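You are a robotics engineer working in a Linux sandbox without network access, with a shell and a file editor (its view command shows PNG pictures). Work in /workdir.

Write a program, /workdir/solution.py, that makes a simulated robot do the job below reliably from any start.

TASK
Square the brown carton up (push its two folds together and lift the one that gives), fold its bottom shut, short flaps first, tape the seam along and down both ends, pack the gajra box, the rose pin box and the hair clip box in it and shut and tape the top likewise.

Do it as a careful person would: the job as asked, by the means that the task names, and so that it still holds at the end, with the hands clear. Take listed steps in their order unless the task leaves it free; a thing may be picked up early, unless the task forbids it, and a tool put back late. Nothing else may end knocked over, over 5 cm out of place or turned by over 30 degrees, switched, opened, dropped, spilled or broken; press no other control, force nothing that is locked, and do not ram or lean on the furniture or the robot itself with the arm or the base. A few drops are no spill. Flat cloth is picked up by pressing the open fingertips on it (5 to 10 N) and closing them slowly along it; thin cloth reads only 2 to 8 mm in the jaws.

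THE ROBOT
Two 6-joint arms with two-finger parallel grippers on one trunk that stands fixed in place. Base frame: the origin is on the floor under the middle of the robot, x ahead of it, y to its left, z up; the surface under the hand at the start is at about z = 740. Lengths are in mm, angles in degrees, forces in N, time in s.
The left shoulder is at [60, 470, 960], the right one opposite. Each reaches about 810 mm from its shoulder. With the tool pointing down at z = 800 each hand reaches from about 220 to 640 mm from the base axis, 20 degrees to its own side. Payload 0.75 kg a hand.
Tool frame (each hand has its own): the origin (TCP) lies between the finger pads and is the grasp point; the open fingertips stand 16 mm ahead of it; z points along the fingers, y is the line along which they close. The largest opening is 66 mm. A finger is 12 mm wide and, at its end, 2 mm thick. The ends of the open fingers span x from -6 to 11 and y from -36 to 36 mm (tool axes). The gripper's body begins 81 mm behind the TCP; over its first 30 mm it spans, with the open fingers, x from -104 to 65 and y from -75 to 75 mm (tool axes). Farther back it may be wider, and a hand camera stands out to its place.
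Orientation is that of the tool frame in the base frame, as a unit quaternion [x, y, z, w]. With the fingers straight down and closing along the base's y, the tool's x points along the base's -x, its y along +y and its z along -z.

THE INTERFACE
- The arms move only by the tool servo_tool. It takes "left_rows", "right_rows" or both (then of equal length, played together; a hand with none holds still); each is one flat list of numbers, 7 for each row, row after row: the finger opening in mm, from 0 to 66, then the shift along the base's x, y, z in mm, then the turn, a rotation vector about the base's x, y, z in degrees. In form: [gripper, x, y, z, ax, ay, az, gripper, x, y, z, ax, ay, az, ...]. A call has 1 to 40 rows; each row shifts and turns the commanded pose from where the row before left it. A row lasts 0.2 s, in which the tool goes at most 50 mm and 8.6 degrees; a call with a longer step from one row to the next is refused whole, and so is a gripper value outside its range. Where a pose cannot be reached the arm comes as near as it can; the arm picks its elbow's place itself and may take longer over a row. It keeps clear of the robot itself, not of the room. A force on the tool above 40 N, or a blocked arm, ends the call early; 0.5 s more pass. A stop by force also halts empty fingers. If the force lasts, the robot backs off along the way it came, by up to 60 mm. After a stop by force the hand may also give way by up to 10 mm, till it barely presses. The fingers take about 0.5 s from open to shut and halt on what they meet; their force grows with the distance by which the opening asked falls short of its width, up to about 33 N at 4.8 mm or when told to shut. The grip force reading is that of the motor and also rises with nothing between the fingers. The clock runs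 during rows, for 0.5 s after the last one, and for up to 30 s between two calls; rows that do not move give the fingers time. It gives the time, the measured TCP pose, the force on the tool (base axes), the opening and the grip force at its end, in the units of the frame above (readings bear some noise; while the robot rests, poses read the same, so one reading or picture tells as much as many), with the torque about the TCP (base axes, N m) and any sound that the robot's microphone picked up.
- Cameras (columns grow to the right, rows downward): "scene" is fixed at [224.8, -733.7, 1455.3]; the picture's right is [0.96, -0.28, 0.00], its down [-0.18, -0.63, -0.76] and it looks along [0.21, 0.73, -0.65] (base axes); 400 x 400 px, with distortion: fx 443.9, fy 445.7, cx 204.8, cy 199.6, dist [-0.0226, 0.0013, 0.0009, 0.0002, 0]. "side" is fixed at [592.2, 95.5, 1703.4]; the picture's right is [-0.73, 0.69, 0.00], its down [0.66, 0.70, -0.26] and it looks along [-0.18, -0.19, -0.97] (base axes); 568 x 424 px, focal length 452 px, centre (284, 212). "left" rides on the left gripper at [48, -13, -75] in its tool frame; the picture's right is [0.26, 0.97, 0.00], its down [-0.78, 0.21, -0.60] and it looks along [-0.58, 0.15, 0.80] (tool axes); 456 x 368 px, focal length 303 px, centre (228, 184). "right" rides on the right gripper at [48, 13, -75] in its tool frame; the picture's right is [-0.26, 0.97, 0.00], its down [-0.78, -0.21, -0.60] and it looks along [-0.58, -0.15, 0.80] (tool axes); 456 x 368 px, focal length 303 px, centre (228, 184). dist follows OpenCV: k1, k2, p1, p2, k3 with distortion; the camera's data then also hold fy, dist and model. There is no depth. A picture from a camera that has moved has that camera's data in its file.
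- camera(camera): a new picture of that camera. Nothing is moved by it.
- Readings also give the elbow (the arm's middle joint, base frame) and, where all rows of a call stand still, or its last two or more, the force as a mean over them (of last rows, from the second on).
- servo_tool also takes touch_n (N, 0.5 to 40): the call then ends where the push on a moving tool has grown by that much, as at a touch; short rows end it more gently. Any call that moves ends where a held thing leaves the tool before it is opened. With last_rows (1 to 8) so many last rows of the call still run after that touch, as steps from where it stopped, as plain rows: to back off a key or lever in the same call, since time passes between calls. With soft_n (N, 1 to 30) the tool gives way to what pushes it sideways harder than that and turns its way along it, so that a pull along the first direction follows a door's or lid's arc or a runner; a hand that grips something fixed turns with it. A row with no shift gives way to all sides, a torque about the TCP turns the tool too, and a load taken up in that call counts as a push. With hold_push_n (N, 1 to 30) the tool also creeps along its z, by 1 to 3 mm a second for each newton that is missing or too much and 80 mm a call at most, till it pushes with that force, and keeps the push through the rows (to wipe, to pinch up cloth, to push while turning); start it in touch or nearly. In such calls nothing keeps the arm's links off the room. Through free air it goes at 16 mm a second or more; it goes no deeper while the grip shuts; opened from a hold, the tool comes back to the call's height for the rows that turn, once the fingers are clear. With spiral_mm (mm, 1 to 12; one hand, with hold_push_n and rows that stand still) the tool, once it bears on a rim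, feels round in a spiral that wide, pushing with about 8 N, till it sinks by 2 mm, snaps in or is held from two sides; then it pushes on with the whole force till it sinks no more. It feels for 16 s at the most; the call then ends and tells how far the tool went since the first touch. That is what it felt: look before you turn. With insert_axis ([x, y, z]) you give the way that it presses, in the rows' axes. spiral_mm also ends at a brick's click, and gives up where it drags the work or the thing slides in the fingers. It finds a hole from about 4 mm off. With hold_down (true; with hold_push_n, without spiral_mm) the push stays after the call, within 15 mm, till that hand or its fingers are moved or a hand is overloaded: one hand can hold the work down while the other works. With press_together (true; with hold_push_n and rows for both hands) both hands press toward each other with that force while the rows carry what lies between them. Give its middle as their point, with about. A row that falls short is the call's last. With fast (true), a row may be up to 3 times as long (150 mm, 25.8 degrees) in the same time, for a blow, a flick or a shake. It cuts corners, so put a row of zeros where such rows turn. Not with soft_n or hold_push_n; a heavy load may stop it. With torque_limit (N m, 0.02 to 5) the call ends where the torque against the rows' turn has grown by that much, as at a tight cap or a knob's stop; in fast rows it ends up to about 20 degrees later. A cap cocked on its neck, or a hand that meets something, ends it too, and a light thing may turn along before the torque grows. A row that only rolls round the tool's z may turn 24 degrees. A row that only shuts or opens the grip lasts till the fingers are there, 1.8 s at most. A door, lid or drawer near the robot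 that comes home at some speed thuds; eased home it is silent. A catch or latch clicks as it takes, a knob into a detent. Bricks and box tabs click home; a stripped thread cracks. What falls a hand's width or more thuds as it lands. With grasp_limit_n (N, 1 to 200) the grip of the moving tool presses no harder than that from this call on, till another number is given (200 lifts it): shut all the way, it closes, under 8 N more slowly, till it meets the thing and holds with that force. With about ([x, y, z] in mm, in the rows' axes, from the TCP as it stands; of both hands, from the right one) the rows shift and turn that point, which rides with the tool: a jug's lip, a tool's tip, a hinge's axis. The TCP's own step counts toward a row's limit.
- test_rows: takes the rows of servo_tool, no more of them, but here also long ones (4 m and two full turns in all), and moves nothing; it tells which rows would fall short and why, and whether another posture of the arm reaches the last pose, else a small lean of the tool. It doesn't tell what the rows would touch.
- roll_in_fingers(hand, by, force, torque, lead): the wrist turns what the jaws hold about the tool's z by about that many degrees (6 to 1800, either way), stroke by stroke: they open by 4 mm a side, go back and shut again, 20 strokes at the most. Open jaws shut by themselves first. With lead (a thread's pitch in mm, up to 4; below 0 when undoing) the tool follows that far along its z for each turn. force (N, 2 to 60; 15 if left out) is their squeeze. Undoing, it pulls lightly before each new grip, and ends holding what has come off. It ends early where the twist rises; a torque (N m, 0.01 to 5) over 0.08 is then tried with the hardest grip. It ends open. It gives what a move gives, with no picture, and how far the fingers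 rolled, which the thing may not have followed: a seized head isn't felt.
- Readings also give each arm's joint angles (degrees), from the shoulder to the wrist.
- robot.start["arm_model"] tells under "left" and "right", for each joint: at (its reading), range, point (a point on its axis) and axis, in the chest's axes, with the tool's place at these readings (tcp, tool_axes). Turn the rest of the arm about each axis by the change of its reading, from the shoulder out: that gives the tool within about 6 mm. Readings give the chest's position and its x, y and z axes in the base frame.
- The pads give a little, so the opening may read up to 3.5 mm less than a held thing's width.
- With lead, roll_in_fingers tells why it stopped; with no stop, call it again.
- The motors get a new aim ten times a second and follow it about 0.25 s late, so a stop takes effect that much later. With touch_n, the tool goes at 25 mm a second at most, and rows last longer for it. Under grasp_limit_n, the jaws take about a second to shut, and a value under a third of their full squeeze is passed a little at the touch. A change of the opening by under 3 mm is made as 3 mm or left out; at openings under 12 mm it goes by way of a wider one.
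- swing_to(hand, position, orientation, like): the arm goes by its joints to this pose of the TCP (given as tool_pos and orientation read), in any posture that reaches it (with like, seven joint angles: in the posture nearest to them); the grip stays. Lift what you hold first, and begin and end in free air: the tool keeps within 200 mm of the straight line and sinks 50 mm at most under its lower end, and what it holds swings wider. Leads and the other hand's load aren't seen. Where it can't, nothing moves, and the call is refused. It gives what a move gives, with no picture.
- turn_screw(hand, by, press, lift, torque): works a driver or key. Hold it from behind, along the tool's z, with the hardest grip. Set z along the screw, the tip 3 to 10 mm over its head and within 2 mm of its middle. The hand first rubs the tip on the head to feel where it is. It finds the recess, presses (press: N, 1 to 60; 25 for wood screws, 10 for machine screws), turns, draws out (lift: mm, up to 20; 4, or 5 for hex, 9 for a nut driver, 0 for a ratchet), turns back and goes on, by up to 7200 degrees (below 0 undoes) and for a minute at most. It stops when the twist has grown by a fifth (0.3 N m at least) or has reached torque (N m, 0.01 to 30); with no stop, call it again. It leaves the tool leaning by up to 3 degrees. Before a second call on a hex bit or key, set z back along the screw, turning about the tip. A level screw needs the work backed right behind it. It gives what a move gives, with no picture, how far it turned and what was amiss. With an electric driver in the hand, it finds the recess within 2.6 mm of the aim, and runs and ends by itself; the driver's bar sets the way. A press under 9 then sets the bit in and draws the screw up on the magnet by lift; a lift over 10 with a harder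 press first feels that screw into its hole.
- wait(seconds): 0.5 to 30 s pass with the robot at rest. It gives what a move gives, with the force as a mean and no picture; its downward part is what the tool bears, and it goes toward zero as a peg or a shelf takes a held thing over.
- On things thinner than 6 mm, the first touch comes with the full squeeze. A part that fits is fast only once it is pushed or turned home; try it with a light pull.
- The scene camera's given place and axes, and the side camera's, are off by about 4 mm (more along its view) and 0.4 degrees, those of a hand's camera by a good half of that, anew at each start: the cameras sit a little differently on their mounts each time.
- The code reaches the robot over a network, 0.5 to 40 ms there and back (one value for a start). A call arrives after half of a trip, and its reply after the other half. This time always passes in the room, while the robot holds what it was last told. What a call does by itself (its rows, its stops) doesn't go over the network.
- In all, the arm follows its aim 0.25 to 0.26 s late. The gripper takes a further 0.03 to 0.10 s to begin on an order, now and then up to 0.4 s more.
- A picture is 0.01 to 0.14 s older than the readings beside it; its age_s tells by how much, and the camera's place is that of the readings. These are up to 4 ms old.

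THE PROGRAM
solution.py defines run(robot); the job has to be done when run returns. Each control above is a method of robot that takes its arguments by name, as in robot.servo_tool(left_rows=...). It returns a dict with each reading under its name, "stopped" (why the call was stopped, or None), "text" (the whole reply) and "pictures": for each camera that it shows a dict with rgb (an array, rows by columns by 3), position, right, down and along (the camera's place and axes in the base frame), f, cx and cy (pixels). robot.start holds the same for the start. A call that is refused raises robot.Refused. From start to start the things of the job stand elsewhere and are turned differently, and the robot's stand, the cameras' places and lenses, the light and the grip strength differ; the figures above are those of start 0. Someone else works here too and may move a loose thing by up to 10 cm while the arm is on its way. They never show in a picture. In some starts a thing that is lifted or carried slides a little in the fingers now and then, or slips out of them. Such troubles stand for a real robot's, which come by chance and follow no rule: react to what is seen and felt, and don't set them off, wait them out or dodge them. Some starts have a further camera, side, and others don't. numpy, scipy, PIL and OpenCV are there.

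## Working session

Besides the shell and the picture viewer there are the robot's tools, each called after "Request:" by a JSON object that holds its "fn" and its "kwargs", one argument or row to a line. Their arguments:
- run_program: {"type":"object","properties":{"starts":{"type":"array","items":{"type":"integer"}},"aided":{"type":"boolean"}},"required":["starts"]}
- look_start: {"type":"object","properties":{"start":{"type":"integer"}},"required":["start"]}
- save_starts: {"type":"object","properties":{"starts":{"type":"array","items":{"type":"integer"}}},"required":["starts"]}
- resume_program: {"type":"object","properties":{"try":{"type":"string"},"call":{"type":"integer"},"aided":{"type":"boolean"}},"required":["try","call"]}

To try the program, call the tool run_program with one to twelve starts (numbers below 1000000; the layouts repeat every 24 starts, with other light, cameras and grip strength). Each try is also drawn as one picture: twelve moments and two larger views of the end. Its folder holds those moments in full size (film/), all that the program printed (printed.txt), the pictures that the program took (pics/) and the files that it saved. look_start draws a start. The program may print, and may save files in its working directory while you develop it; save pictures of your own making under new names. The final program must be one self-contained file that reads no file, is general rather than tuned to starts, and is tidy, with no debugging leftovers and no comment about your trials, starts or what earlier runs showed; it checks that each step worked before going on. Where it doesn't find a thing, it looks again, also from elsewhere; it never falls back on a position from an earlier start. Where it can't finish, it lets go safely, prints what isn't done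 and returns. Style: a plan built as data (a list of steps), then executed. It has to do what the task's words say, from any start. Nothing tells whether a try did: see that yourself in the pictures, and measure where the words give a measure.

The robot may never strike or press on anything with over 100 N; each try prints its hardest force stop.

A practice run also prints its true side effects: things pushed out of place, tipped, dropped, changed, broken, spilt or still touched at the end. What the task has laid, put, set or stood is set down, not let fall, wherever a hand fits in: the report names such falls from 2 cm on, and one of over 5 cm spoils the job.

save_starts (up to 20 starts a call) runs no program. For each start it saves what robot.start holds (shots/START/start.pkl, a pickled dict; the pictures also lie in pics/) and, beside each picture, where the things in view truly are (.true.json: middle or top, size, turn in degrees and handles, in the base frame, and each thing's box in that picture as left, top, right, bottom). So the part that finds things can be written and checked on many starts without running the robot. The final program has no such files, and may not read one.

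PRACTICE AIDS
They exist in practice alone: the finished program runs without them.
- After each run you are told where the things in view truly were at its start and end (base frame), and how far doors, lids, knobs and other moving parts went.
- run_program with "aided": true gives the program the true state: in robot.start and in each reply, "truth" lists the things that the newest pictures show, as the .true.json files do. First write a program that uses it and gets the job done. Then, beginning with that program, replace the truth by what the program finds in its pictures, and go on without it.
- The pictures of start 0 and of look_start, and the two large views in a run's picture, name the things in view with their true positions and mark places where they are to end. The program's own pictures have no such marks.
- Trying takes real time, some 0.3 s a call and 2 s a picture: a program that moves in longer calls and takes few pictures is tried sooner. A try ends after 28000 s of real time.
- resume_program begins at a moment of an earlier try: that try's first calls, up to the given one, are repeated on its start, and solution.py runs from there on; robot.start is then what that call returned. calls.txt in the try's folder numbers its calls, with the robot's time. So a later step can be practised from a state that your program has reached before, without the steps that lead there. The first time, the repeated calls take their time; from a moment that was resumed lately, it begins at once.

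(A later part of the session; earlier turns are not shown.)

Request:
{"fn": "run_program", "kwargs": {
  "starts": [30,31,34,35,36,37,38,39,40,41,42,43],
  "aided": true
}}

```text
start 30: the program ran to its end; ended at 2277 s after 990 calls; force stops 0; side effects: carton back top is still touched; carton front top is still touched; tape gun is still touched; picture: runs/117_start30/film.png
truly, at the start (base frame, mm): brown carton middle [366.0, -62.0, 742.0], turned -60.0 degrees; gajra box middle [390.0, 175.0, 758.0], turned 152.0 degrees; brown carton inside top [332.0, -82.0, 813.0], turned -60.0 degrees; rose pin box middle [699.0, 173.0, 755.0], turned -49.0 degrees; hair clip box middle [523.0, 90.0, 757.0], turned 48.0 degrees; brown carton left top flap middle [418.0, 3.0, 748.0], turned to 0.0 degrees (shut 90.0, open 0.0); brown carton back bottom flap middle [366.0, -224.0, 751.0], turned to 0.0 degrees (shut 90.0, open 0.0); brown carton left bottom flap middle [284.0, -75.0, 748.0], turned to 0.0 degrees (shut 90.0, open 0.0); brown carton front bottom flap middle [296.0, -103.0, 742.0], turned to 0.0 degrees (shut 90.0, open 0.0); brown carton back wall middle [437.0, -183.0, 751.0], turned to 178.0 degrees (shut 90.0, open 0.0); brown carton left wall middle [351.0, -36.0, 748.0], turned to 2.0 degrees (shut 90.0, open 0.0); brown carton front top flap middle [436.0, -21.0, 742.0], turned to 0.0 degrees (shut 90.0, open 0.0); brown carton back top flap middle [507.0, -142.0, 751.0], turned to 0.0 degrees (shut 90.0, open 0.0); red tape gun middle [441.0, -394.0, 769.0], turned -1.0 degrees
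truly, at the end (base frame, mm): brown carton middle [346.0, -89.0, 787.0], turned 167.0 degrees; brown carton right top flap middle [298.0, -3.0, 829.0], turned to 90.0 degrees (shut 90.0, open 0.0); brown carton right wall middle [263.0, 5.0, 787.0], turned to 89.4 degrees (shut 90.0, open 0.0); red tape gun middle [431.0, -36.0, 1018.0], turned -15.0 degrees; brown carton back top flap middle [370.0, 17.0, 833.0], turned to 90.3 degrees (shut 90.0, open 0.0); brown carton front top flap middle [354.0, -54.0, 833.0], turned to 90.3 degrees (shut 90.0, open 0.0); brown carton back wall middle [378.0, 51.0, 787.0], turned to 90.6 degrees (shut 90.0, open 0.0); brown carton left top flap middle [426.0, -34.0, 829.0], turned to 90.0 degrees (shut 90.0, open 0.0); brown carton left wall middle [461.0, -42.0, 787.0], turned to 89.4 degrees (shut 90.0, open 0.0); carton leaflet middle [734.0, -148.0, 873.0], turned -92.0 degrees
truly, parts that move: brown carton left top flap turns from 90 (shut) to 0 (open) degrees: 0 at the start, -0.5 to 129.2 on the way, 90 at the end; brown carton back bottom flap turns from 90 (shut) to 0 (open) degrees: 0 at the start, -1.5 to 90.4 on the way, 90 at the end; brown carton left bottom flap turns from 90 (shut) to 0 (open) degrees: 0 at the start, -0.3 to 129.5 on the way, 89.7 at the end; brown carton front bottom flap turns from 90 (shut) to 0 (open) degrees: 0 at the start, -0.1 to 90.4 on the way, 90 at the end; brown carton back wall turns from 90 (shut) to 0 (open) degrees: 178 at the start, 45 to 178 on the way, 90.6 at the end; brown carton left wall turns from 90 (shut) to 0 (open) degrees: 2 at the start, 2 to 135 on the way, 89.4 at the end; brown carton front top flap turns from 90 (shut) to 0 (open) degrees: 0 at the start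, -4.9 to 90.4 on the way, 90.3 at the end; brown carton back top flap turns from 90 (shut) to 0 (open) degrees: 0 at the start, -119.1 to 90.3 on the way, 90.3 at the end

start 31: the program ran to its end; ended at 1597 s after 670 calls; force stops 0; side effects: none; picture: runs/117_start31/film.png
truly, at the start (base frame, mm): brown carton middle [407.0, -83.0, 742.0], turned -70.0 degrees; gajra box middle [349.0, 160.0, 758.0], turned -168.0 degrees; brown carton inside top [370.0, -97.0, 813.0], turned -70.0 degrees; rose pin box middle [494.0, 107.0, 755.0], turned 159.0 degrees; hair clip box middle [644.0, 159.0, 757.0], turned -176.0 degrees; brown carton back bottom flap middle [379.0, -243.0, 751.0], turned to 0.0 degrees (shut 90.0, open 0.0); brown carton back wall middle [456.0, -215.0, 751.0], turned to 178.0 degrees (shut 90.0, open 0.0); brown carton front bottom flap middle [331.0, -112.0, 742.0], turned to 0.0 degrees (shut 90.0, open 0.0); brown carton left bottom flap middle [324.0, -82.0, 748.0], turned to 0.0 degrees (shut 90.0, open 0.0); brown carton left wall middle [396.0, -55.0, 748.0], turned to 2.0 degrees (shut 90.0, open 0.0); brown carton back top flap middle [532.0, -186.0, 751.0], turned to 0.0 degrees (shut 90.0, open 0.0); brown carton front top flap middle [483.0, -55.0, 742.0], turned to 0.0 degrees (shut 90.0, open 0.0); brown carton left top flap middle [469.0, -28.0, 748.0], turned to 0.0 degrees (shut 90.0, open 0.0); red tape gun middle [446.0, -442.0, 769.0], turned -2.0 degrees; carton leaflet middle [709.0, -131.0, 873.0], turned -84.0 degrees
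truly, at the end (base frame, mm): brown carton middle [340.0, -81.0, 787.0], turned 159.0 degrees; silk kerchief middle [463.0, -641.0, 765.0], its own corners [[355.0, -660.0, 804.0], [375.0, -545.0, 740.0], [603.0, -679.0, 741.0], [513.0, -765.0, 776.0]], 27% lying open; red tape gun middle [450.0, -446.0, 769.0], turned -10.0 degrees; brown carton back top flap middle [379.0, 20.0, 833.0], turned to 90.3 degrees (shut 90.0, open 0.0); brown carton right top flap middle [305.0, 10.0, 829.0], turned to 90.0 degrees (shut 90.0, open 0.0); brown carton back wall middle [392.0, 53.0, 787.0], turned to 90.5 degrees (shut 90.0, open 0.0)
truly, parts that move: brown carton back bottom flap turns from 90 (shut) to 0 (open) degrees: 0 at the start, -1.3 to 90.3 on the way, 90 at the end; brown carton back wall turns from 90 (shut) to 0 (open) degrees: 178 at the start, 45 to 178 on the way, 90.5 at the end; brown carton front bottom flap turns from 90 (shut) to 0 (open) degrees: 0 at the start, -0.5 to 90.4 on the way, 90 at the end; brown carton left bottom flap turns from 90 (shut) to 0 (open) degrees: 0 at the start, 0 to 133.4 on the way, 89.7 at the end; brown carton left wall turns from 90 (shut) to 0 (open) degrees: 2 at the start, 2 to 135 on the way, 89.5 at the end; brown carton back top flap turns from 90 (shut) to 0 (open) degrees: 0 at the start, -109.7 to 90.3 on the way, 90.3 at the end; brown carton front top flap turns from 90 (shut) to 0 (open) degrees: 0 at the start, -1.4 to 90.3 on the way, 90.2 at the end; brown carton left top flap turns from 90 (shut) to 0 (open) degrees: 0 at the start, 0 to 126.1 on the way, 90 at the end

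start 34: the program ran to its end; ended at 1365 s after 570 calls; force stops 0; side effects: none; picture: runs/117_start34/film.png
truly, at the start (base frame, mm): brown carton middle [443.0, -66.0, 742.0], turned -90.0 degrees; gajra box middle [342.0, 102.0, 758.0], turned -2.0 degrees; brown carton inside top [403.0, -66.0, 813.0], turned -90.0 degrees; rose pin box middle [405.0, 202.0, 755.0], turned 43.0 degrees; hair clip box middle [633.0, 141.0, 757.0], turned 63.0 degrees; brown carton front bottom flap middle [362.0, -66.0, 742.0], turned to 0.0 degrees (shut 90.0, open 0.0); brown carton left bottom flap middle [366.0, -36.0, 748.0], turned to 0.0 degrees (shut 90.0, open 0.0); brown carton back bottom flap middle [362.0, -206.0, 751.0], turned to 0.0 degrees (shut 90.0, open 0.0); brown carton left wall middle [443.0, -36.0, 748.0], turned to 2.0 degrees (shut 90.0, open 0.0); brown carton right bottom flap middle [366.0, -236.0, 744.0], turned to -0.0 degrees (shut 90.0, open 0.0); brown carton back wall middle [443.0, -206.0, 751.0], turned to 178.0 degrees (shut 90.0, open 0.0); brown carton right wall middle [443.0, -236.0, 744.0], turned to 2.0 degrees (shut 90.0, open 0.0); brown carton left top flap middle [520.0, -36.0, 748.0], turned to 0.0 degrees (shut 90.0, open 0.0); brown carton front top flap middle [524.0, -66.0, 742.0], turned to 0.0 degrees (shut 90.0, open 0.0); brown carton back top flap middle [524.0, -206.0, 751.0], turned to 0.0 degrees (shut 90.0, open 0.0); brown carton right top flap middle [520.0, -236.0, 744.0], turned to -0.0 degrees (shut 90.0, open 0.0)
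truly, at the end (base frame, mm): brown carton middle [355.0, -86.0, 787.0], turned 162.0 degrees; silk kerchief middle [463.0, -641.0, 765.0], its own corners [[355.0, -660.0, 804.0], [375.0, -545.0, 740.0], [603.0, -679.0, 741.0], [513.0, -765.0, 776.0]], 27% lying open; red tape gun middle [460.0, -428.0, 769.0], turned 14.0 degrees; brown carton back top flap middle [384.0, 18.0, 833.0], turned to 90.3 degrees (shut 90.0, open 0.0); brown carton back wall middle [395.0, 52.0, 787.0], turned to 91.6 degrees (shut 90.0, open 0.0); brown carton right top flap middle [312.0, 4.0, 829.0], turned to 90.0 degrees (shut 90.0, open 0.0)
truly, parts that move: brown carton front bottom flap turns from 90 (shut) to 0 (open) degrees: 0 at the start, 0 to 90.4 on the way, 90 at the end; brown carton left bottom flap turns from 90 (shut) to 0 (open) degrees: 0 at the start, -0.2 to 136.4 on the way, 89.7 at the end; brown carton back bottom flap turns from 90 (shut) to 0 (open) degrees: 0 at the start, -0.3 to 90.4 on the way, 90 at the end; brown carton left wall turns from 90 (shut) to 0 (open) degrees: 2 at the start, 2 to 135 on the way, 88.4 at the end; brown carton right bottom flap turns from 90 (shut) to 0 (open) degrees: -0 at the start, -0 to 138.6 on the way, 89.7 at the end; brown carton back wall turns from 90 (shut) to 0 (open) degrees: 178 at the start, 45 to 178 on the way, 91.6 at the end; brown carton right wall turns from 90 (shut) to 0 (open) degrees: 2 at the start, 2 to 135 on the way, 88.4 at the end; brown carton left top flap turns from 90 (shut) to 0 (open) degrees: 0 at the start, 0 to 129.3 on the way, 90 at the end

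start 35: the program ran to its end; ended at 1960 s after 841 calls; force stops 0; side effects: carton back top is still touched; carton front top is still touched; tape gun is still touched; picture: runs/117_start35/film.png
truly, at the start (base frame, mm): gajra box middle [345.0, 148.0, 758.0], turned -106.0 degrees; brown carton inside top [424.0, -106.0, 813.0], turned -111.0 degrees; rose pin box middle [517.0, 125.0, 755.0], turned -121.0 degrees; hair clip box middle [658.0, 160.0, 757.0], turned 8.0 degrees; brown carton back bottom flap middle [336.0, -222.0, 751.0], turned to 0.0 degrees (shut 90.0, open 0.0); brown carton front bottom flap middle [385.0, -91.0, 742.0], turned to 0.0 degrees (shut 90.0, open 0.0); brown carton left bottom flap middle [399.0, -64.0, 748.0], turned to 0.0 degrees (shut 90.0, open 0.0); brown carton right bottom flap middle [329.0, -252.0, 744.0], turned to -0.0 degrees (shut 90.0, open 0.0); brown carton back wall middle [412.0, -251.0, 751.0], turned to 178.0 degrees (shut 90.0, open 0.0); brown carton left wall middle [472.0, -92.0, 748.0], turned to 2.0 degrees (shut 90.0, open 0.0); brown carton right wall middle [401.0, -279.0, 744.0], turned to 2.0 degrees (shut 90.0, open 0.0); brown carton back top flap middle [488.0, -279.0, 751.0], turned to 0.0 degrees (shut 90.0, open 0.0); brown carton left top flap middle [544.0, -119.0, 748.0], turned to 0.0 degrees (shut 90.0, open 0.0); brown carton front top flap middle [537.0, -149.0, 742.0], turned to 0.0 degrees (shut 90.0, open 0.0); brown carton right top flap middle [474.0, -306.0, 744.0], turned to -0.0 degrees (shut 90.0, open 0.0); carton leaflet middle [728.0, -154.0, 873.0], turned -86.0 degrees
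truly, at the end (base frame, mm): brown carton middle [342.0, -92.0, 787.0], turned 166.0 degrees; brown carton right top flap middle [295.0, -5.0, 829.0], turned to 90.0 degrees (shut 90.0, open 0.0); brown carton right wall middle [260.0, 4.0, 787.0], turned to 88.6 degrees (shut 90.0, open 0.0); red tape gun middle [437.0, -47.0, 1022.0], turned -8.0 degrees; brown carton back top flap middle [366.0, 14.0, 833.0], turned to 90.3 degrees (shut 90.0, open 0.0); brown carton front top flap middle [351.0, -57.0, 833.0], turned to 90.3 degrees (shut 90.0, open 0.0); brown carton back wall middle [375.0, 48.0, 787.0], turned to 91.4 degrees (shut 90.0, open 0.0); brown carton left top flap middle [422.0, -39.0, 829.0], turned to 90.0 degrees (shut 90.0, open 0.0); brown carton left wall middle [457.0, -47.0, 787.0], turned to 88.6 degrees (shut 90.0, open 0.0); carton leaflet middle [733.0, -152.0, 873.0], turned -85.0 degrees
truly, parts that move: brown carton back bottom flap turns from 90 (shut) to 0 (open) degrees: 0 at the start, -0.1 to 90.4 on the way, 90 at the end; brown carton front bottom flap turns from 90 (shut) to 0 (open) degrees: 0 at the start, 0 to 90.4 on the way, 90 at the end; brown carton left bottom flap turns from 90 (shut) to 0 (open) degrees: 0 at the start, 0 to 135.3 on the way, 89.7 at the end; brown carton right bottom flap turns from 90 (shut) to 0 (open) degrees: -0 at the start, -0 to 137.9 on the way, 89.7 at the end; brown carton back wall turns from 90 (shut) to 0 (open) degrees: 178 at the start, 45 to 178 on the way, 91.4 at the end; brown carton left wall turns from 90 (shut) to 0 (open) degrees: 2 at the start, 2 to 135 on the way, 88.6 at the end; brown carton right wall turns from 90 (shut) to 0 (open) degrees: 2 at the start, 2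 to 135 on the way, 88.6 at the end; brown carton back top flap turns from 90 (shut) to 0 (open) degrees: 0 at the start, -119.5 to 90.3 on the way, 90.3 at the end

start 36: the program ran to its end; ended at 953 s after 408 calls; force stops 2, the hardest at 52 N; side effects: none; picture: runs/117_start36/film.png
truly, at the start (base frame, mm): brown carton middle [443.0, -66.0, 742.0], turned -90.0 degrees; gajra box middle [363.0, 180.0, 758.0], turned 73.0 degrees; brown carton inside top [403.0, -66.0, 813.0], turned -90.0 degrees; rose pin box middle [469.0, 170.0, 755.0], turned 72.0 degrees; hair clip box middle [594.0, 182.0, 757.0], turned -57.0 degrees; brown carton left bottom flap middle [366.0, -36.0, 748.0], turned to 0.0 degrees (shut 90.0, open 0.0); brown carton front bottom flap middle [362.0, -66.0, 742.0], turned to 0.0 degrees (shut 90.0, open 0.0); brown carton left wall middle [443.0, -36.0, 748.0], turned to 2.0 degrees (shut 90.0, open 0.0); brown carton back bottom flap middle [362.0, -206.0, 751.0], turned to 0.0 degrees (shut 90.0, open 0.0); brown carton left top flap middle [520.0, -36.0, 748.0], turned to 0.0 degrees (shut 90.0, open 0.0); brown carton right bottom flap middle [366.0, -236.0, 744.0], turned to -0.0 degrees (shut 90.0, open 0.0); brown carton back wall middle [443.0, -206.0, 751.0], turned to 178.0 degrees (shut 90.0, open 0.0); brown carton front top flap middle [524.0, -66.0, 742.0], turned to 0.0 degrees (shut 90.0, open 0.0); brown carton right wall middle [443.0, -236.0, 744.0], turned to 2.0 degrees (shut 90.0, open 0.0); brown carton back top flap middle [524.0, -206.0, 751.0], turned to 0.0 degrees (shut 90.0, open 0.0)
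truly, at the end (base frame, mm): brown carton middle [344.0, -74.0, 856.0], turned -18.0 degrees; gajra box middle [325.0, 237.0, 758.0], turned 0.0 degrees; brown carton inside top [366.0, -6.0, 896.0], turned -18.0 degrees; rose pin box middle [456.0, 239.0, 755.0], turned 0.0 degrees; hair clip box middle [594.0, 182.0, 757.0], turned -57.0 degrees; silk kerchief middle [463.0, -641.0, 765.0], its own corners [[355.0, -660.0, 804.0], [371.0, -541.0, 742.0], [603.0, -679.0, 741.0], [513.0, -765.0, 776.0]], 27% lying open; brown carton back wall middle [391.0, 61.0, 856.0], turned to 91.3 degrees (shut 90.0, open 0.0); brown carton back bottom flap middle [380.0, 27.0, 902.0], turned to 90.3 degrees (shut 90.0, open 0.0); brown carton left bottom flap middle [304.0, 13.0, 898.0], turned to 90.0 degrees (shut 90.0, open 0.0); brown carton left wall middle [271.0, 25.0, 856.0], turned to 88.7 degrees (shut 90.0, open 0.0)
truly, parts that move: brown carton left bottom flap turns from 90 (shut) to 0 (open) degrees: 0 at the start, -0.1 to 137.7 on the way, 90 at the end; brown carton front bottom flap turns from 90 (shut) to 0 (open) degrees: 0 at the start, 0 to 90.4 on the way, 90.3 at the end; brown carton left wall turns from 90 (shut) to 0 (open) degrees: 2 at the start, 2 to 135 on the way, 88.7 at the end; brown carton back bottom flap turns from 90 (shut) to 0 (open) degrees: 0 at the start, -0.1 to 90.4 on the way, 90.3 at the end; brown carton left top flap turns from 90 (shut) to 0 (open) degrees: 0 at the start, 0 to 0 on the way, -0 at the end; brown carton right bottom flap turns from 90 (shut) to 0 (open) degrees: -0 at the start, -0 to 139.1 on the way, 90 at the end; brown carton back wall turns from 90 (shut) to 0 (open) degrees: 178 at the start, 45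 to 178 on the way, 91.3 at the end; brown carton front top flap turns from 90 (shut) to 0 (open) degrees: 0 at the start, -6.9 to 3 on the way, -1.3 at the end

start 37: the program ran to its end; ended at 1468 s after 614 calls; force stops 0; side effects: none; picture: runs/117_start37/film.png
truly, at the start (base frame, mm): gajra box middle [318.0, 163.0, 758.0], turned -110.0 degrees; brown carton inside top [434.0, -18.0, 813.0], turned -97.0 degrees; rose pin box middle [441.0, 185.0, 755.0], turned 96.0 degrees; hair clip box middle [594.0, 190.0, 757.0], turned 50.0 degrees; brown carton back bottom flap middle [376.0, -152.0, 751.0], turned to 0.0 degrees (shut 90.0, open 0.0); brown carton front bottom flap middle [392.0, -13.0, 742.0], turned to 0.0 degrees (shut 90.0, open 0.0); brown carton left bottom flap middle [400.0, 17.0, 748.0], turned to 0.0 degrees (shut 90.0, open 0.0); brown carton right bottom flap middle [376.0, -182.0, 744.0], turned to -0.0 degrees (shut 90.0, open 0.0); brown carton left wall middle [477.0, 8.0, 748.0], turned to 2.0 degrees (shut 90.0, open 0.0); brown carton back wall middle [457.0, -161.0, 751.0], turned to 178.0 degrees (shut 90.0, open 0.0); brown carton right wall middle [453.0, -191.0, 744.0], turned to 2.0 degrees (shut 90.0, open 0.0); brown carton left top flap middle [554.0, -2.0, 748.0], turned to 0.0 degrees (shut 90.0, open 0.0); brown carton back top flap middle [538.0, -171.0, 751.0], turned to 0.0 degrees (shut 90.0, open 0.0); brown carton front top flap middle [554.0, -32.0, 742.0], turned to 0.0 degrees (shut 90.0, open 0.0)
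truly, at the end (base frame, mm): brown carton middle [347.0, -90.0, 787.0], turned 161.0 degrees; silk kerchief middle [463.0, -641.0, 765.0], its own corners [[355.0, -660.0, 804.0], [375.0, -545.0, 740.0], [603.0, -679.0, 741.0], [513.0, -765.0, 776.0]], 27% lying open; red tape gun middle [467.0, -425.0, 769.0], turned -7.0 degrees; brown carton back top flap middle [383.0, 12.0, 833.0], turned to 90.3 degrees (shut 90.0, open 0.0); brown carton back wall middle [394.0, 46.0, 787.0], turned to 90.1 degrees (shut 90.0, open 0.0)
truly, parts that move: brown carton back bottom flap turns from 90 (shut) to 0 (open) degrees: 0 at the start, -2.7 to 90.4 on the way, 90 at the end; brown carton front bottom flap turns from 90 (shut) to 0 (open) degrees: 0 at the start, -0.9 to 90.4 on the way, 90 at the end; brown carton left bottom flap turns from 90 (shut) to 0 (open) degrees: 0 at the start, 0 to 132.6 on the way, 89.7 at the end; brown carton right bottom flap turns from 90 (shut) to 0 (open) degrees: -0 at the start, -0 to 132.1 on the way, 89.7 at the end; brown carton left wall turns from 90 (shut) to 0 (open) degrees: 2 at the start, 2 to 135 on the way, 89.9 at the end; brown carton back wall turns from 90 (shut) to 0 (open) degrees: 178 at the start, 45 to 178 on the way, 90.1 at the end; brown carton right wall turns from 90 (shut) to 0 (open) degrees: 2 at the start, 2 to 135 on the way, 89.9 at the end; brown carton left top flap turns from 90 (shut) to 0 (open) degrees: 0 at the start, 0 to 129.4 on the way, 90 at the end

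start 38: the program ran to its end; ended at 1744 s after 798 calls; force stops 0; side effects: none; picture: runs/117_start38/film.png
truly, at the start (base frame, mm): brown carton middle [397.0, -129.0, 742.0], turned -90.0 degrees; gajra box middle [297.0, 59.0, 758.0], turned 108.0 degrees; brown carton inside top [358.0, -129.0, 813.0], turned -90.0 degrees; rose pin box middle [520.0, 186.0, 755.0], turned 10.0 degrees; hair clip box middle [429.0, 52.0, 757.0], turned -49.0 degrees; brown carton back bottom flap middle [315.0, -269.0, 751.0], turned to 0.0 degrees (shut 90.0, open 0.0); brown carton back wall middle [396.0, -269.0, 751.0], turned to 178.0 degrees (shut 90.0, open 0.0); brown carton back top flap middle [478.0, -270.0, 751.0], turned to 0.0 degrees (shut 90.0, open 0.0); brown carton front bottom flap middle [316.0, -129.0, 742.0], turned to 0.0 degrees (shut 90.0, open 0.0); brown carton left bottom flap middle [320.0, -99.0, 748.0], turned to 0.0 degrees (shut 90.0, open 0.0); brown carton left wall middle [397.0, -99.0, 748.0], turned to 2.0 degrees (shut 90.0, open 0.0); brown carton front top flap middle [478.0, -130.0, 742.0], turned to 0.0 degrees (shut 90.0, open 0.0); brown carton left top flap middle [475.0, -100.0, 748.0], turned to 0.0 degrees (shut 90.0, open 0.0); red tape gun middle [416.0, -468.0, 769.0], turned 14.0 degrees; carton leaflet middle [630.0, -96.0, 873.0], turned -85.0 degrees
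truly, at the end (base frame, mm): brown carton middle [343.0, -84.0, 787.0], turned 164.0 degrees; red tape gun middle [434.0, -462.0, 769.0], turned 14.0 degrees; brown carton front top flap middle [353.0, -50.0, 833.0], turned to 90.2 degrees (shut 90.0, open 0.0); brown carton back top flap middle [372.0, 20.0, 833.0], turned to 90.3 degrees (shut 90.0, open 0.0); brown carton back wall middle [381.0, 55.0, 787.0], turned to 90.3 degrees (shut 90.0, open 0.0); brown carton left top flap middle [426.0, -33.0, 829.0], turned to 90.0 degrees (shut 90.0, open 0.0); silk kerchief middle [413.0, -691.0, 765.0], its own corners [[305.0, -710.0, 804.0], [325.0, -595.0, 740.0], [553.0, -729.0, 741.0], [463.0, -815.0, 776.0]], 27% lying open; brown carton right top flap middle [299.0, 3.0, 829.0], turned to 90.0 degrees (shut 90.0, open 0.0)
truly, parts that move: brown carton back bottom flap turns from 90 (shut) to 0 (open) degrees: 0 at the start, -0.6 to 90.4 on the way, 90 at the end; brown carton back wall turns from 90 (shut) to 0 (open) degrees: 178 at the start, 45 to 178 on the way, 90.3 at the end; brown carton back top flap turns from 90 (shut) to 0 (open) degrees: 0 at the start, -114.7 to 90.3 on the way, 90.3 at the end; brown carton front bottom flap turns from 90 (shut) to 0 (open) degrees: 0 at the start, -0.3 to 90.3 on the way, 90 at the end; brown carton left bottom flap turns from 90 (shut) to 0 (open) degrees: 0 at the start, -0.1 to 135.2 on the way, 89.7 at the end; brown carton left wall turns from 90 (shut) to 0 (open) degrees: 2 at the start, 2 to 135 on the way, 89.7 at the end; brown carton front top flap turns from 90 (shut) to 0 (open) degrees: 0 at the start, -5.2 to 90.3 on the way, 90.2 at the end; brown carton left top flap turns from 90 (shut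) to 0 (open) degrees: 0 at the start, -0.3 to 125.4 on the way, 90 at the end

start 39: the program ran to its end; ended at 1456 s after 634 calls; force stops 0; side effects: none; picture: runs/117_start39/film.png
truly, at the start (base frame, mm): brown carton middle [416.0, -93.0, 742.0], turned -71.0 degrees; gajra box middle [318.0, 163.0, 758.0], turned -73.0 degrees; brown carton inside top [379.0, -106.0, 813.0], turned -71.0 degrees; rose pin box middle [449.0, 147.0, 755.0], turned 49.0 degrees; hair clip box middle [685.0, 144.0, 757.0], turned 45.0 degrees; brown carton left bottom flap middle [333.0, -90.0, 748.0], turned to 0.0 degrees (shut 90.0, open 0.0); brown carton front bottom flap middle [339.0, -119.0, 742.0], turned to 0.0 degrees (shut 90.0, open 0.0); brown carton left wall middle [407.0, -65.0, 748.0], turned to 2.0 degrees (shut 90.0, open 0.0); brown carton back bottom flap middle [384.0, -252.0, 751.0], turned to 0.0 degrees (shut 90.0, open 0.0); brown carton back wall middle [461.0, -226.0, 751.0], turned to 178.0 degrees (shut 90.0, open 0.0); brown carton left top flap middle [480.0, -40.0, 748.0], turned to 0.0 degrees (shut 90.0, open 0.0); brown carton front top flap middle [493.0, -67.0, 742.0], turned to 0.0 degrees (shut 90.0, open 0.0); brown carton right bottom flap middle [397.0, -279.0, 744.0], turned to -0.0 degrees (shut 90.0, open 0.0); brown carton back top flap middle [538.0, -200.0, 751.0], turned to 0.0 degrees (shut 90.0, open 0.0); red tape gun middle [440.0, -410.0, 769.0], turned 3.0 degrees; carton leaflet middle [727.0, -184.0, 873.0], turned -88.0 degrees
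truly, at the end (base frame, mm): brown carton middle [340.0, -83.0, 787.0], turned 159.0 degrees; red tape gun middle [446.0, -421.0, 769.0], turned -6.0 degrees; brown carton front top flap middle [353.0, -50.0, 833.0], turned to 90.2 degrees (shut 90.0, open 0.0); silk kerchief middle [463.0, -641.0, 765.0], its own corners [[355.0, -660.0, 804.0], [375.0, -545.0, 740.0], [603.0, -679.0, 741.0], [513.0, -765.0, 776.0]], 27% lying open; brown carton left top flap middle [427.0, -39.0, 829.0], turned to 90.0 degrees (shut 90.0, open 0.0); brown carton back top flap middle [378.0, 18.0, 833.0], turned to 90.3 degrees (shut 90.0, open 0.0); brown carton back wall middle [391.0, 52.0, 787.0], turned to 90.4 degrees (shut 90.0, open 0.0); brown carton right top flap middle [304.0, 8.0, 829.0], turned to 90.0 degrees (shut 90.0, open 0.0)
truly, parts that move: brown carton left bottom flap turns from 90 (shut) to 0 (open) degrees: 0 at the start, 0 to 135.9 on the way, 89.7 at the end; brown carton front bottom flap turns from 90 (shut) to 0 (open) degrees: 0 at the start, -0.3 to 90.4 on the way, 90 at the end; brown carton left wall turns from 90 (shut) to 0 (open) degrees: 2 at the start, 2 to 135 on the way, 89.6 at the end; brown carton back bottom flap turns from 90 (shut) to 0 (open) degrees: 0 at the start, -0.4 to 90.3 on the way, 90 at the end; brown carton back wall turns from 90 (shut) to 0 (open) degrees: 178 at the start, 45 to 178 on the way, 90.4 at the end; brown carton left top flap turns from 90 (shut) to 0 (open) degrees: 0 at the start, 0 to 129.2 on the way, 90 at the end; brown carton front top flap turns from 90 (shut) to 0 (open) degrees: 0 at the start, -0.8 to 90.4 on the way, 90.2 at the end; brown carton right bottom flap turns from 90 (shut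) to 0 (open) degrees: -0 at the start, -0.1 to 139.2 on the way, 89.7 at the end

start 40: the program ran to its end; ended at 1270 s after 540 calls; force stops 1, the hardest at 41 N; side effects: none; picture: runs/117_start40/film.png
truly, at the start (base frame, mm): brown carton middle [371.0, -51.0, 742.0], turned -93.0 degrees; gajra box middle [387.0, 113.0, 758.0], turned -167.0 degrees; brown carton inside top [332.0, -49.0, 813.0], turned -93.0 degrees; rose pin box middle [387.0, 213.0, 755.0], turned -17.0 degrees; hair clip box middle [512.0, 115.0, 757.0], turned 71.0 degrees; brown carton back bottom flap middle [284.0, -187.0, 751.0], turned to 0.0 degrees (shut 90.0, open 0.0); brown carton back wall middle [365.0, -191.0, 751.0], turned to 178.0 degrees (shut 90.0, open 0.0); brown carton left bottom flap middle [295.0, -17.0, 748.0], turned to 0.0 degrees (shut 90.0, open 0.0); brown carton right bottom flap middle [286.0, -217.0, 744.0], turned to -0.0 degrees (shut 90.0, open 0.0); brown carton front bottom flap middle [290.0, -47.0, 742.0], turned to 0.0 degrees (shut 90.0, open 0.0); brown carton left wall middle [373.0, -21.0, 748.0], turned to 2.0 degrees (shut 90.0, open 0.0); brown carton right wall middle [363.0, -221.0, 744.0], turned to 2.0 degrees (shut 90.0, open 0.0); brown carton back top flap middle [446.0, -195.0, 751.0], turned to 0.0 degrees (shut 90.0, open 0.0); brown carton right top flap middle [441.0, -225.0, 744.0], turned to -0.0 degrees (shut 90.0, open 0.0); brown carton front top flap middle [452.0, -55.0, 742.0], turned to 0.0 degrees (shut 90.0, open 0.0); brown carton left top flap middle [450.0, -25.0, 748.0], turned to 0.0 degrees (shut 90.0, open 0.0)
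truly, at the end (base frame, mm): brown carton middle [271.0, -162.0, 856.0], turned -20.0 degrees; gajra box middle [400.0, 240.0, 758.0], turned 1.0 degrees; brown carton inside top [295.0, -94.0, 896.0], turned -20.0 degrees; rose pin box middle [263.0, 238.0, 755.0], turned 0.0 degrees; hair clip box middle [512.0, 116.0, 757.0], turned 71.0 degrees; brown carton back wall middle [326.0, -29.0, 856.0], turned to 92.8 degrees (shut 90.0, open 0.0); brown carton front top flap middle [271.0, -161.0, 775.0], turned to 0.5 degrees (shut 90.0, open 0.0); brown carton front bottom flap middle [283.0, -128.0, 902.0], turned to 90.2 degrees (shut 90.0, open 0.0); brown carton back bottom flap middle [314.0, -62.0, 902.0], turned to 90.3 degrees (shut 90.0, open 0.0); brown carton right bottom flap middle [361.0, -116.0, 898.0], turned to 90.0 degrees (shut 90.0, open 0.0); brown carton left bottom flap middle [236.0, -74.0, 898.0], turned to 90.0 degrees (shut 90.0, open 0.0); brown carton right wall middle [394.0, -130.0, 856.0], turned to 87.2 degrees (shut 90.0, open 0.0); brown carton left wall middle [203.0, -60.0, 856.0], turned to 87.2 degrees (shut 90.0, open 0.0); brown carton left top flap middle [203.0, -60.0, 779.0], turned to -0.0 degrees (shut 90.0, open 0.0); red tape gun middle [418.0, -408.0, 769.0], turned 19.0 degrees; carton leaflet middle [704.0, -128.0, 873.0], turned -90.0 degrees
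truly, parts that move: brown carton back bottom flap turns from 90 (shut) to 0 (open) degrees: 0 at the start, -2.5 to 90.4 on the way, 90.3 at the end; brown carton back wall turns from 90 (shut) to 0 (open) degrees: 178 at the start, 45 to 178 on the way, 92.8 at the end; brown carton left bottom flap turns from 90 (shut) to 0 (open) degrees: 0 at the start, -0.3 to 132.4 on the way, 90 at the end; brown carton right bottom flap turns from 90 (shut) to 0 (open) degrees: -0 at the start, -0 to 129.6 on the way, 90 at the end; brown carton front bottom flap turns from 90 (shut) to 0 (open) degrees: 0 at the start, -0.9 to 90.4 on the way, 90.2 at the end; brown carton left wall turns from 90 (shut) to 0 (open) degrees: 2 at the start, 2 to 135 on the way, 87.2 at the end; brown carton right wall turns from 90 (shut) to 0 (open) degrees: 2 at the start, 2 to 135 on the way, 87.2 at the end; brown carton back top flap turns from 90 (shut) to 0 (open) degrees: 0 at the start, -0.6 to 8.6 on the way, 1.1 at the end

start 41: the program ran to its end; ended at 1683 s after 734 calls; force stops 0; side effects: none; picture: runs/117_start41/film.png
truly, at the start (base frame, mm): brown carton middle [424.0, -127.0, 742.0], turned -61.0 degrees; gajra box middle [380.0, 127.0, 758.0], turned 101.0 degrees; brown carton inside top [389.0, -146.0, 813.0], turned -61.0 degrees; rose pin box middle [528.0, 96.0, 755.0], turned -76.0 degrees; hair clip box middle [674.0, 127.0, 757.0], turned -154.0 degrees; brown carton left bottom flap middle [341.0, -138.0, 748.0], turned to 0.0 degrees (shut 90.0, open 0.0); brown carton front bottom flap middle [353.0, -166.0, 742.0], turned to 0.0 degrees (shut 90.0, open 0.0); brown carton left wall middle [409.0, -100.0, 748.0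], turned to 2.0 degrees (shut 90.0, open 0.0); brown carton back bottom flap middle [421.0, -288.0, 751.0], turned to 0.0 degrees (shut 90.0, open 0.0); brown carton left top flap middle [477.0, -63.0, 748.0], turned to 0.0 degrees (shut 90.0, open 0.0); brown carton front top flap middle [495.0, -87.0, 742.0], turned to 0.0 degrees (shut 90.0, open 0.0); brown carton back wall middle [492.0, -249.0, 751.0], turned to 178.0 degrees (shut 90.0, open 0.0); brown carton back top flap middle [563.0, -209.0, 751.0], turned to 0.0 degrees (shut 90.0, open 0.0); red tape gun middle [483.0, -486.0, 769.0], turned 8.0 degrees
truly, at the end (base frame, mm): brown carton middle [385.0, -86.0, 787.0], turned 156.0 degrees; red tape gun middle [506.0, -487.0, 769.0], turned 6.0 degrees; silk kerchief middle [513.0, -691.0, 765.0], its own corners [[405.0, -710.0, 804.0], [425.0, -595.0, 740.0], [653.0, -729.0, 741.0], [563.0, -815.0, 776.0]], 27% lying open
truly, parts that move: brown carton left bottom flap turns from 90 (shut) to 0 (open) degrees: 0 at the start, -0.3 to 135 on the way, 89.8 at the end; brown carton front bottom flap turns from 90 (shut) to 0 (open) degrees: 0 at the start, -0.4 to 90.3 on the way, 90 at the end; brown carton left wall turns from 90 (shut) to 0 (open) degrees: 2 at the start, 2 to 135 on the way, 89.6 at the end; brown carton back bottom flap turns from 90 (shut) to 0 (open) degrees: 0 at the start, -1.2 to 90.4 on the way, 90 at the end; brown carton left top flap turns from 90 (shut) to 0 (open) degrees: 0 at the start, 0 to 128.5 on the way, 90 at the end; brown carton front top flap turns from 90 (shut) to 0 (open) degrees: 0 at the start, -5.5 to 90.3 on the way, 90.2 at the end; brown carton back wall turns from 90 (shut) to 0 (open)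 degrees: 178 at the start, 45 to 178 on the way, 90.4 at the end; brown carton back top flap turns from 90 (shut) to 0 (open) degrees: 0 at the start, -116.5 to 90.3 on the way, 90.3 at the end

start 42: the program ran to its end; ended at 1016 s after 426 calls; force stops 1, the hardest at 44 N; side effects: carton back bottom is still touched; carton front bottom is still touched; tape gun is still touched; picture: runs/117_start42/film.png
truly, at the start (base frame, mm): gajra box middle [373.0, 154.0, 758.0], turned -72.0 degrees; brown carton inside top [418.0, -46.0, 813.0], turned -114.0 degrees; rose pin box middle [463.0, 136.0, 755.0], turned -87.0 degrees; hair clip box middle [629.0, 153.0, 757.0], turned -4.0 degrees; brown carton back bottom flap middle [323.0, -158.0, 751.0], turned to 0.0 degrees (shut 90.0, open 0.0); brown carton right bottom flap middle [314.0, -187.0, 744.0], turned to -0.0 degrees (shut 90.0, open 0.0); brown carton back wall middle [397.0, -191.0, 751.0], turned to 178.0 degrees (shut 90.0, open 0.0); brown carton front bottom flap middle [379.0, -30.0, 742.0], turned to 0.0 degrees (shut 90.0, open 0.0); brown carton right wall middle [385.0, -218.0, 744.0], turned to 2.0 degrees (shut 90.0, open 0.0); brown carton left bottom flap middle [395.0, -4.0, 748.0], turned to 0.0 degrees (shut 90.0, open 0.0); brown carton left wall middle [466.0, -35.0, 748.0], turned to 2.0 degrees (shut 90.0, open 0.0); brown carton back top flap middle [472.0, -223.0, 751.0], turned to 0.0 degrees (shut 90.0, open 0.0); brown carton right top flap middle [456.0, -249.0, 744.0], turned to -0.0 degrees (shut 90.0, open 0.0); brown carton front top flap middle [528.0, -95.0, 742.0], turned to 0.0 degrees (shut 90.0, open 0.0); brown carton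 left top flap middle [537.0, -66.0, 748.0], turned to 0.0 degrees (shut 90.0, open 0.0)
truly, at the end (base frame, mm): brown carton middle [324.0, -87.0, 856.0], turned -19.0 degrees; gajra box middle [327.0, 187.0, 758.0], turned 180.0 degrees; brown carton inside top [347.0, -19.0, 896.0], turned -19.0 degrees; rose pin box middle [459.0, 187.0, 755.0], turned -180.0 degrees; hair clip box middle [629.0, 153.0, 757.0], turned -4.0 degrees; brown carton left bottom flap middle [285.0, 2.0, 898.0], turned to 90.0 degrees (shut 90.0, open 0.0); red tape gun middle [424.0, -46.0, 1084.0], turned -18.0 degrees; brown carton left wall middle [252.0, 14.0, 856.0], turned to 88.9 degrees (shut 90.0, open 0.0); brown carton front bottom flap middle [336.0, -53.0, 902.0], turned to 89.9 degrees (shut 90.0, open 0.0); brown carton back bottom flap middle [361.0, 15.0, 902.0], turned to 90.3 degrees (shut 90.0, open 0.0); brown carton back wall middle [372.0, 49.0, 856.0], turned to 91.1 degrees (shut 90.0, open 0.0); brown carton left top flap middle [252.0, 14.0, 779.0], turned to 0.0 degrees (shut 90.0, open 0.0); brown carton right bottom flap middle [411.0, -39.0, 898.0], turned to 90.0 degrees (shut 90.0, open 0.0); brown carton front top flap middle [325.0, -86.0, 775.0], turned to 1.7 degrees (shut 90.0, open 0.0); brown carton right wall middle [445.0, -51.0, 856.0], turned to 88.9 degrees (shut 90.0, open 0.0); brown carton right top flap middle [445.0, -51.0, 779.0], turned to -0.0 degrees (shut 90.0, open 0.0)
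truly, parts that move: brown carton back bottom flap turns from 90 (shut) to 0 (open) degrees: 0 at the start, -0.4 to 90.4 on the way, 90.3 at the end; brown carton right bottom flap turns from 90 (shut) to 0 (open) degrees: -0 at the start, -0 to 133.5 on the way, 90 at the end; brown carton back wall turns from 90 (shut) to 0 (open) degrees: 178 at the start, 45 to 178 on the way, 91.1 at the end; brown carton front bottom flap turns from 90 (shut) to 0 (open) degrees: 0 at the start, -0.3 to 90.4 on the way, 89.9 at the end; brown carton right wall turns from 90 (shut) to 0 (open) degrees: 2 at the start, 2 to 135 on the way, 88.9 at the end; brown carton left bottom flap turns from 90 (shut) to 0 (open) degrees: 0 at the start, 0 to 134.9 on the way, 90 at the end; brown carton left wall turns from 90 (shut) to 0 (open) degrees: 2 at the start, 2 to 135 on the way, 88.9 at the end; brown carton back top flap turns from 90 (shut) to 0 (open) degrees: 0 at the start, -0.5 to 3.6 on the way, 2 at the end

start 43: the program ran to its end; ended at 1449 s after 627 calls; force stops 0; side effects: none; picture: runs/117_start43/film.png
truly, at the start (base frame, mm): brown carton middle [354.0, -72.0, 742.0], turned -73.0 degrees; gajra box middle [352.0, 137.0, 758.0], turned 131.0 degrees; brown carton inside top [316.0, -83.0, 813.0], turned -73.0 degrees; rose pin box middle [525.0, 14.0, 755.0], turned 72.0 degrees; hair clip box middle [478.0, 164.0, 757.0], turned -63.0 degrees; brown carton left wall middle [346.0, -43.0, 748.0], turned to 2.0 degrees (shut 90.0, open 0.0); brown carton back bottom flap middle [317.0, -229.0, 751.0], turned to 0.0 degrees (shut 90.0, open 0.0); brown carton left top flap middle [420.0, -21.0, 748.0], turned to 0.0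 degrees (shut 90.0, open 0.0); brown carton back wall middle [395.0, -206.0, 751.0], turned to 178.0 degrees (shut 90.0, open 0.0); brown carton front bottom flap middle [276.0, -95.0, 742.0], turned to 0.0 degrees (shut 90.0, open 0.0); brown carton left bottom flap middle [272.0, -65.0, 748.0], turned to 0.0 degrees (shut 90.0, open 0.0); brown carton right bottom flap middle [329.0, -257.0, 744.0], turned to -0.0 degrees (shut 90.0, open 0.0); brown carton right wall middle [404.0, -235.0, 744.0], turned to 2.0 degrees (shut 90.0, open 0.0); brown carton front top flap middle [432.0, -48.0, 742.0], turned to 0.0 degrees (shut 90.0, open 0.0); brown carton back top flap middle [473.0, -182.0, 751.0], turned to 0.0 degrees (shut 90.0, open 0.0); brown carton right top flap middle [478.0, -212.0, 744.0], turned to -0.0 degrees (shut 90.0, open 0.0)
truly, at the end (base frame, mm): brown carton middle [349.0, -87.0, 787.0], turned 161.0 degrees; brown carton front top flap middle [360.0, -53.0, 833.0], turned to 90.2 degrees (shut 90.0, open 0.0); red tape gun middle [545.0, -444.0, 769.0], turned -10.0 degrees; silk kerchief middle [463.0, -641.0, 765.0], its own corners [[355.0, -660.0, 804.0], [375.0, -545.0, 740.0], [603.0, -679.0, 741.0], [513.0, -765.0, 776.0]], 27% lying open; brown carton back top flap middle [381.0, 16.0, 833.0], turned to 90.3 degrees (shut 90.0, open 0.0); brown carton left top flap middle [433.0, -40.0, 829.0], turned to 90.0 degrees (shut 90.0, open 0.0); brown carton back wall middle [393.0, 50.0, 787.0], turned to 90.9 degrees (shut 90.0, open 0.0); brown carton right top flap middle [308.0, 3.0, 829.0], turned to 90.0 degrees (shut 90.0, open 0.0)
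truly, parts that move: brown carton left wall turns from 90 (shut) to 0 (open) degrees: 2 at the start, 2 to 135 on the way, 89.1 at the end; brown carton back bottom flap turns from 90 (shut) to 0 (open) degrees: 0 at the start, -1.3 to 90.4 on the way, 90 at the end; brown carton left top flap turns from 90 (shut) to 0 (open) degrees: 0 at the start, 0 to 129.4 on the way, 90 at the end; brown carton back wall turns from 90 (shut) to 0 (open) degrees: 178 at the start, 45 to 178 on the way, 90.9 at the end; brown carton front bottom flap turns from 90 (shut) to 0 (open) degrees: 0 at the start, -0.4 to 90.3 on the way, 90 at the end; brown carton left bottom flap turns from 90 (shut) to 0 (open) degrees: 0 at the start, -0.1 to 131.3 on the way, 89.7 at the end; brown carton right bottom flap turns from 90 (shut) to 0 (open) degrees: -0 at the start, -0 to 134.7 on the way, 89.9 at the end; brown carton right wall turns from 90 (shut) to 0 (open) degrees: 2 at the start, 2 to 135 on the way, 89.1 at the end
```

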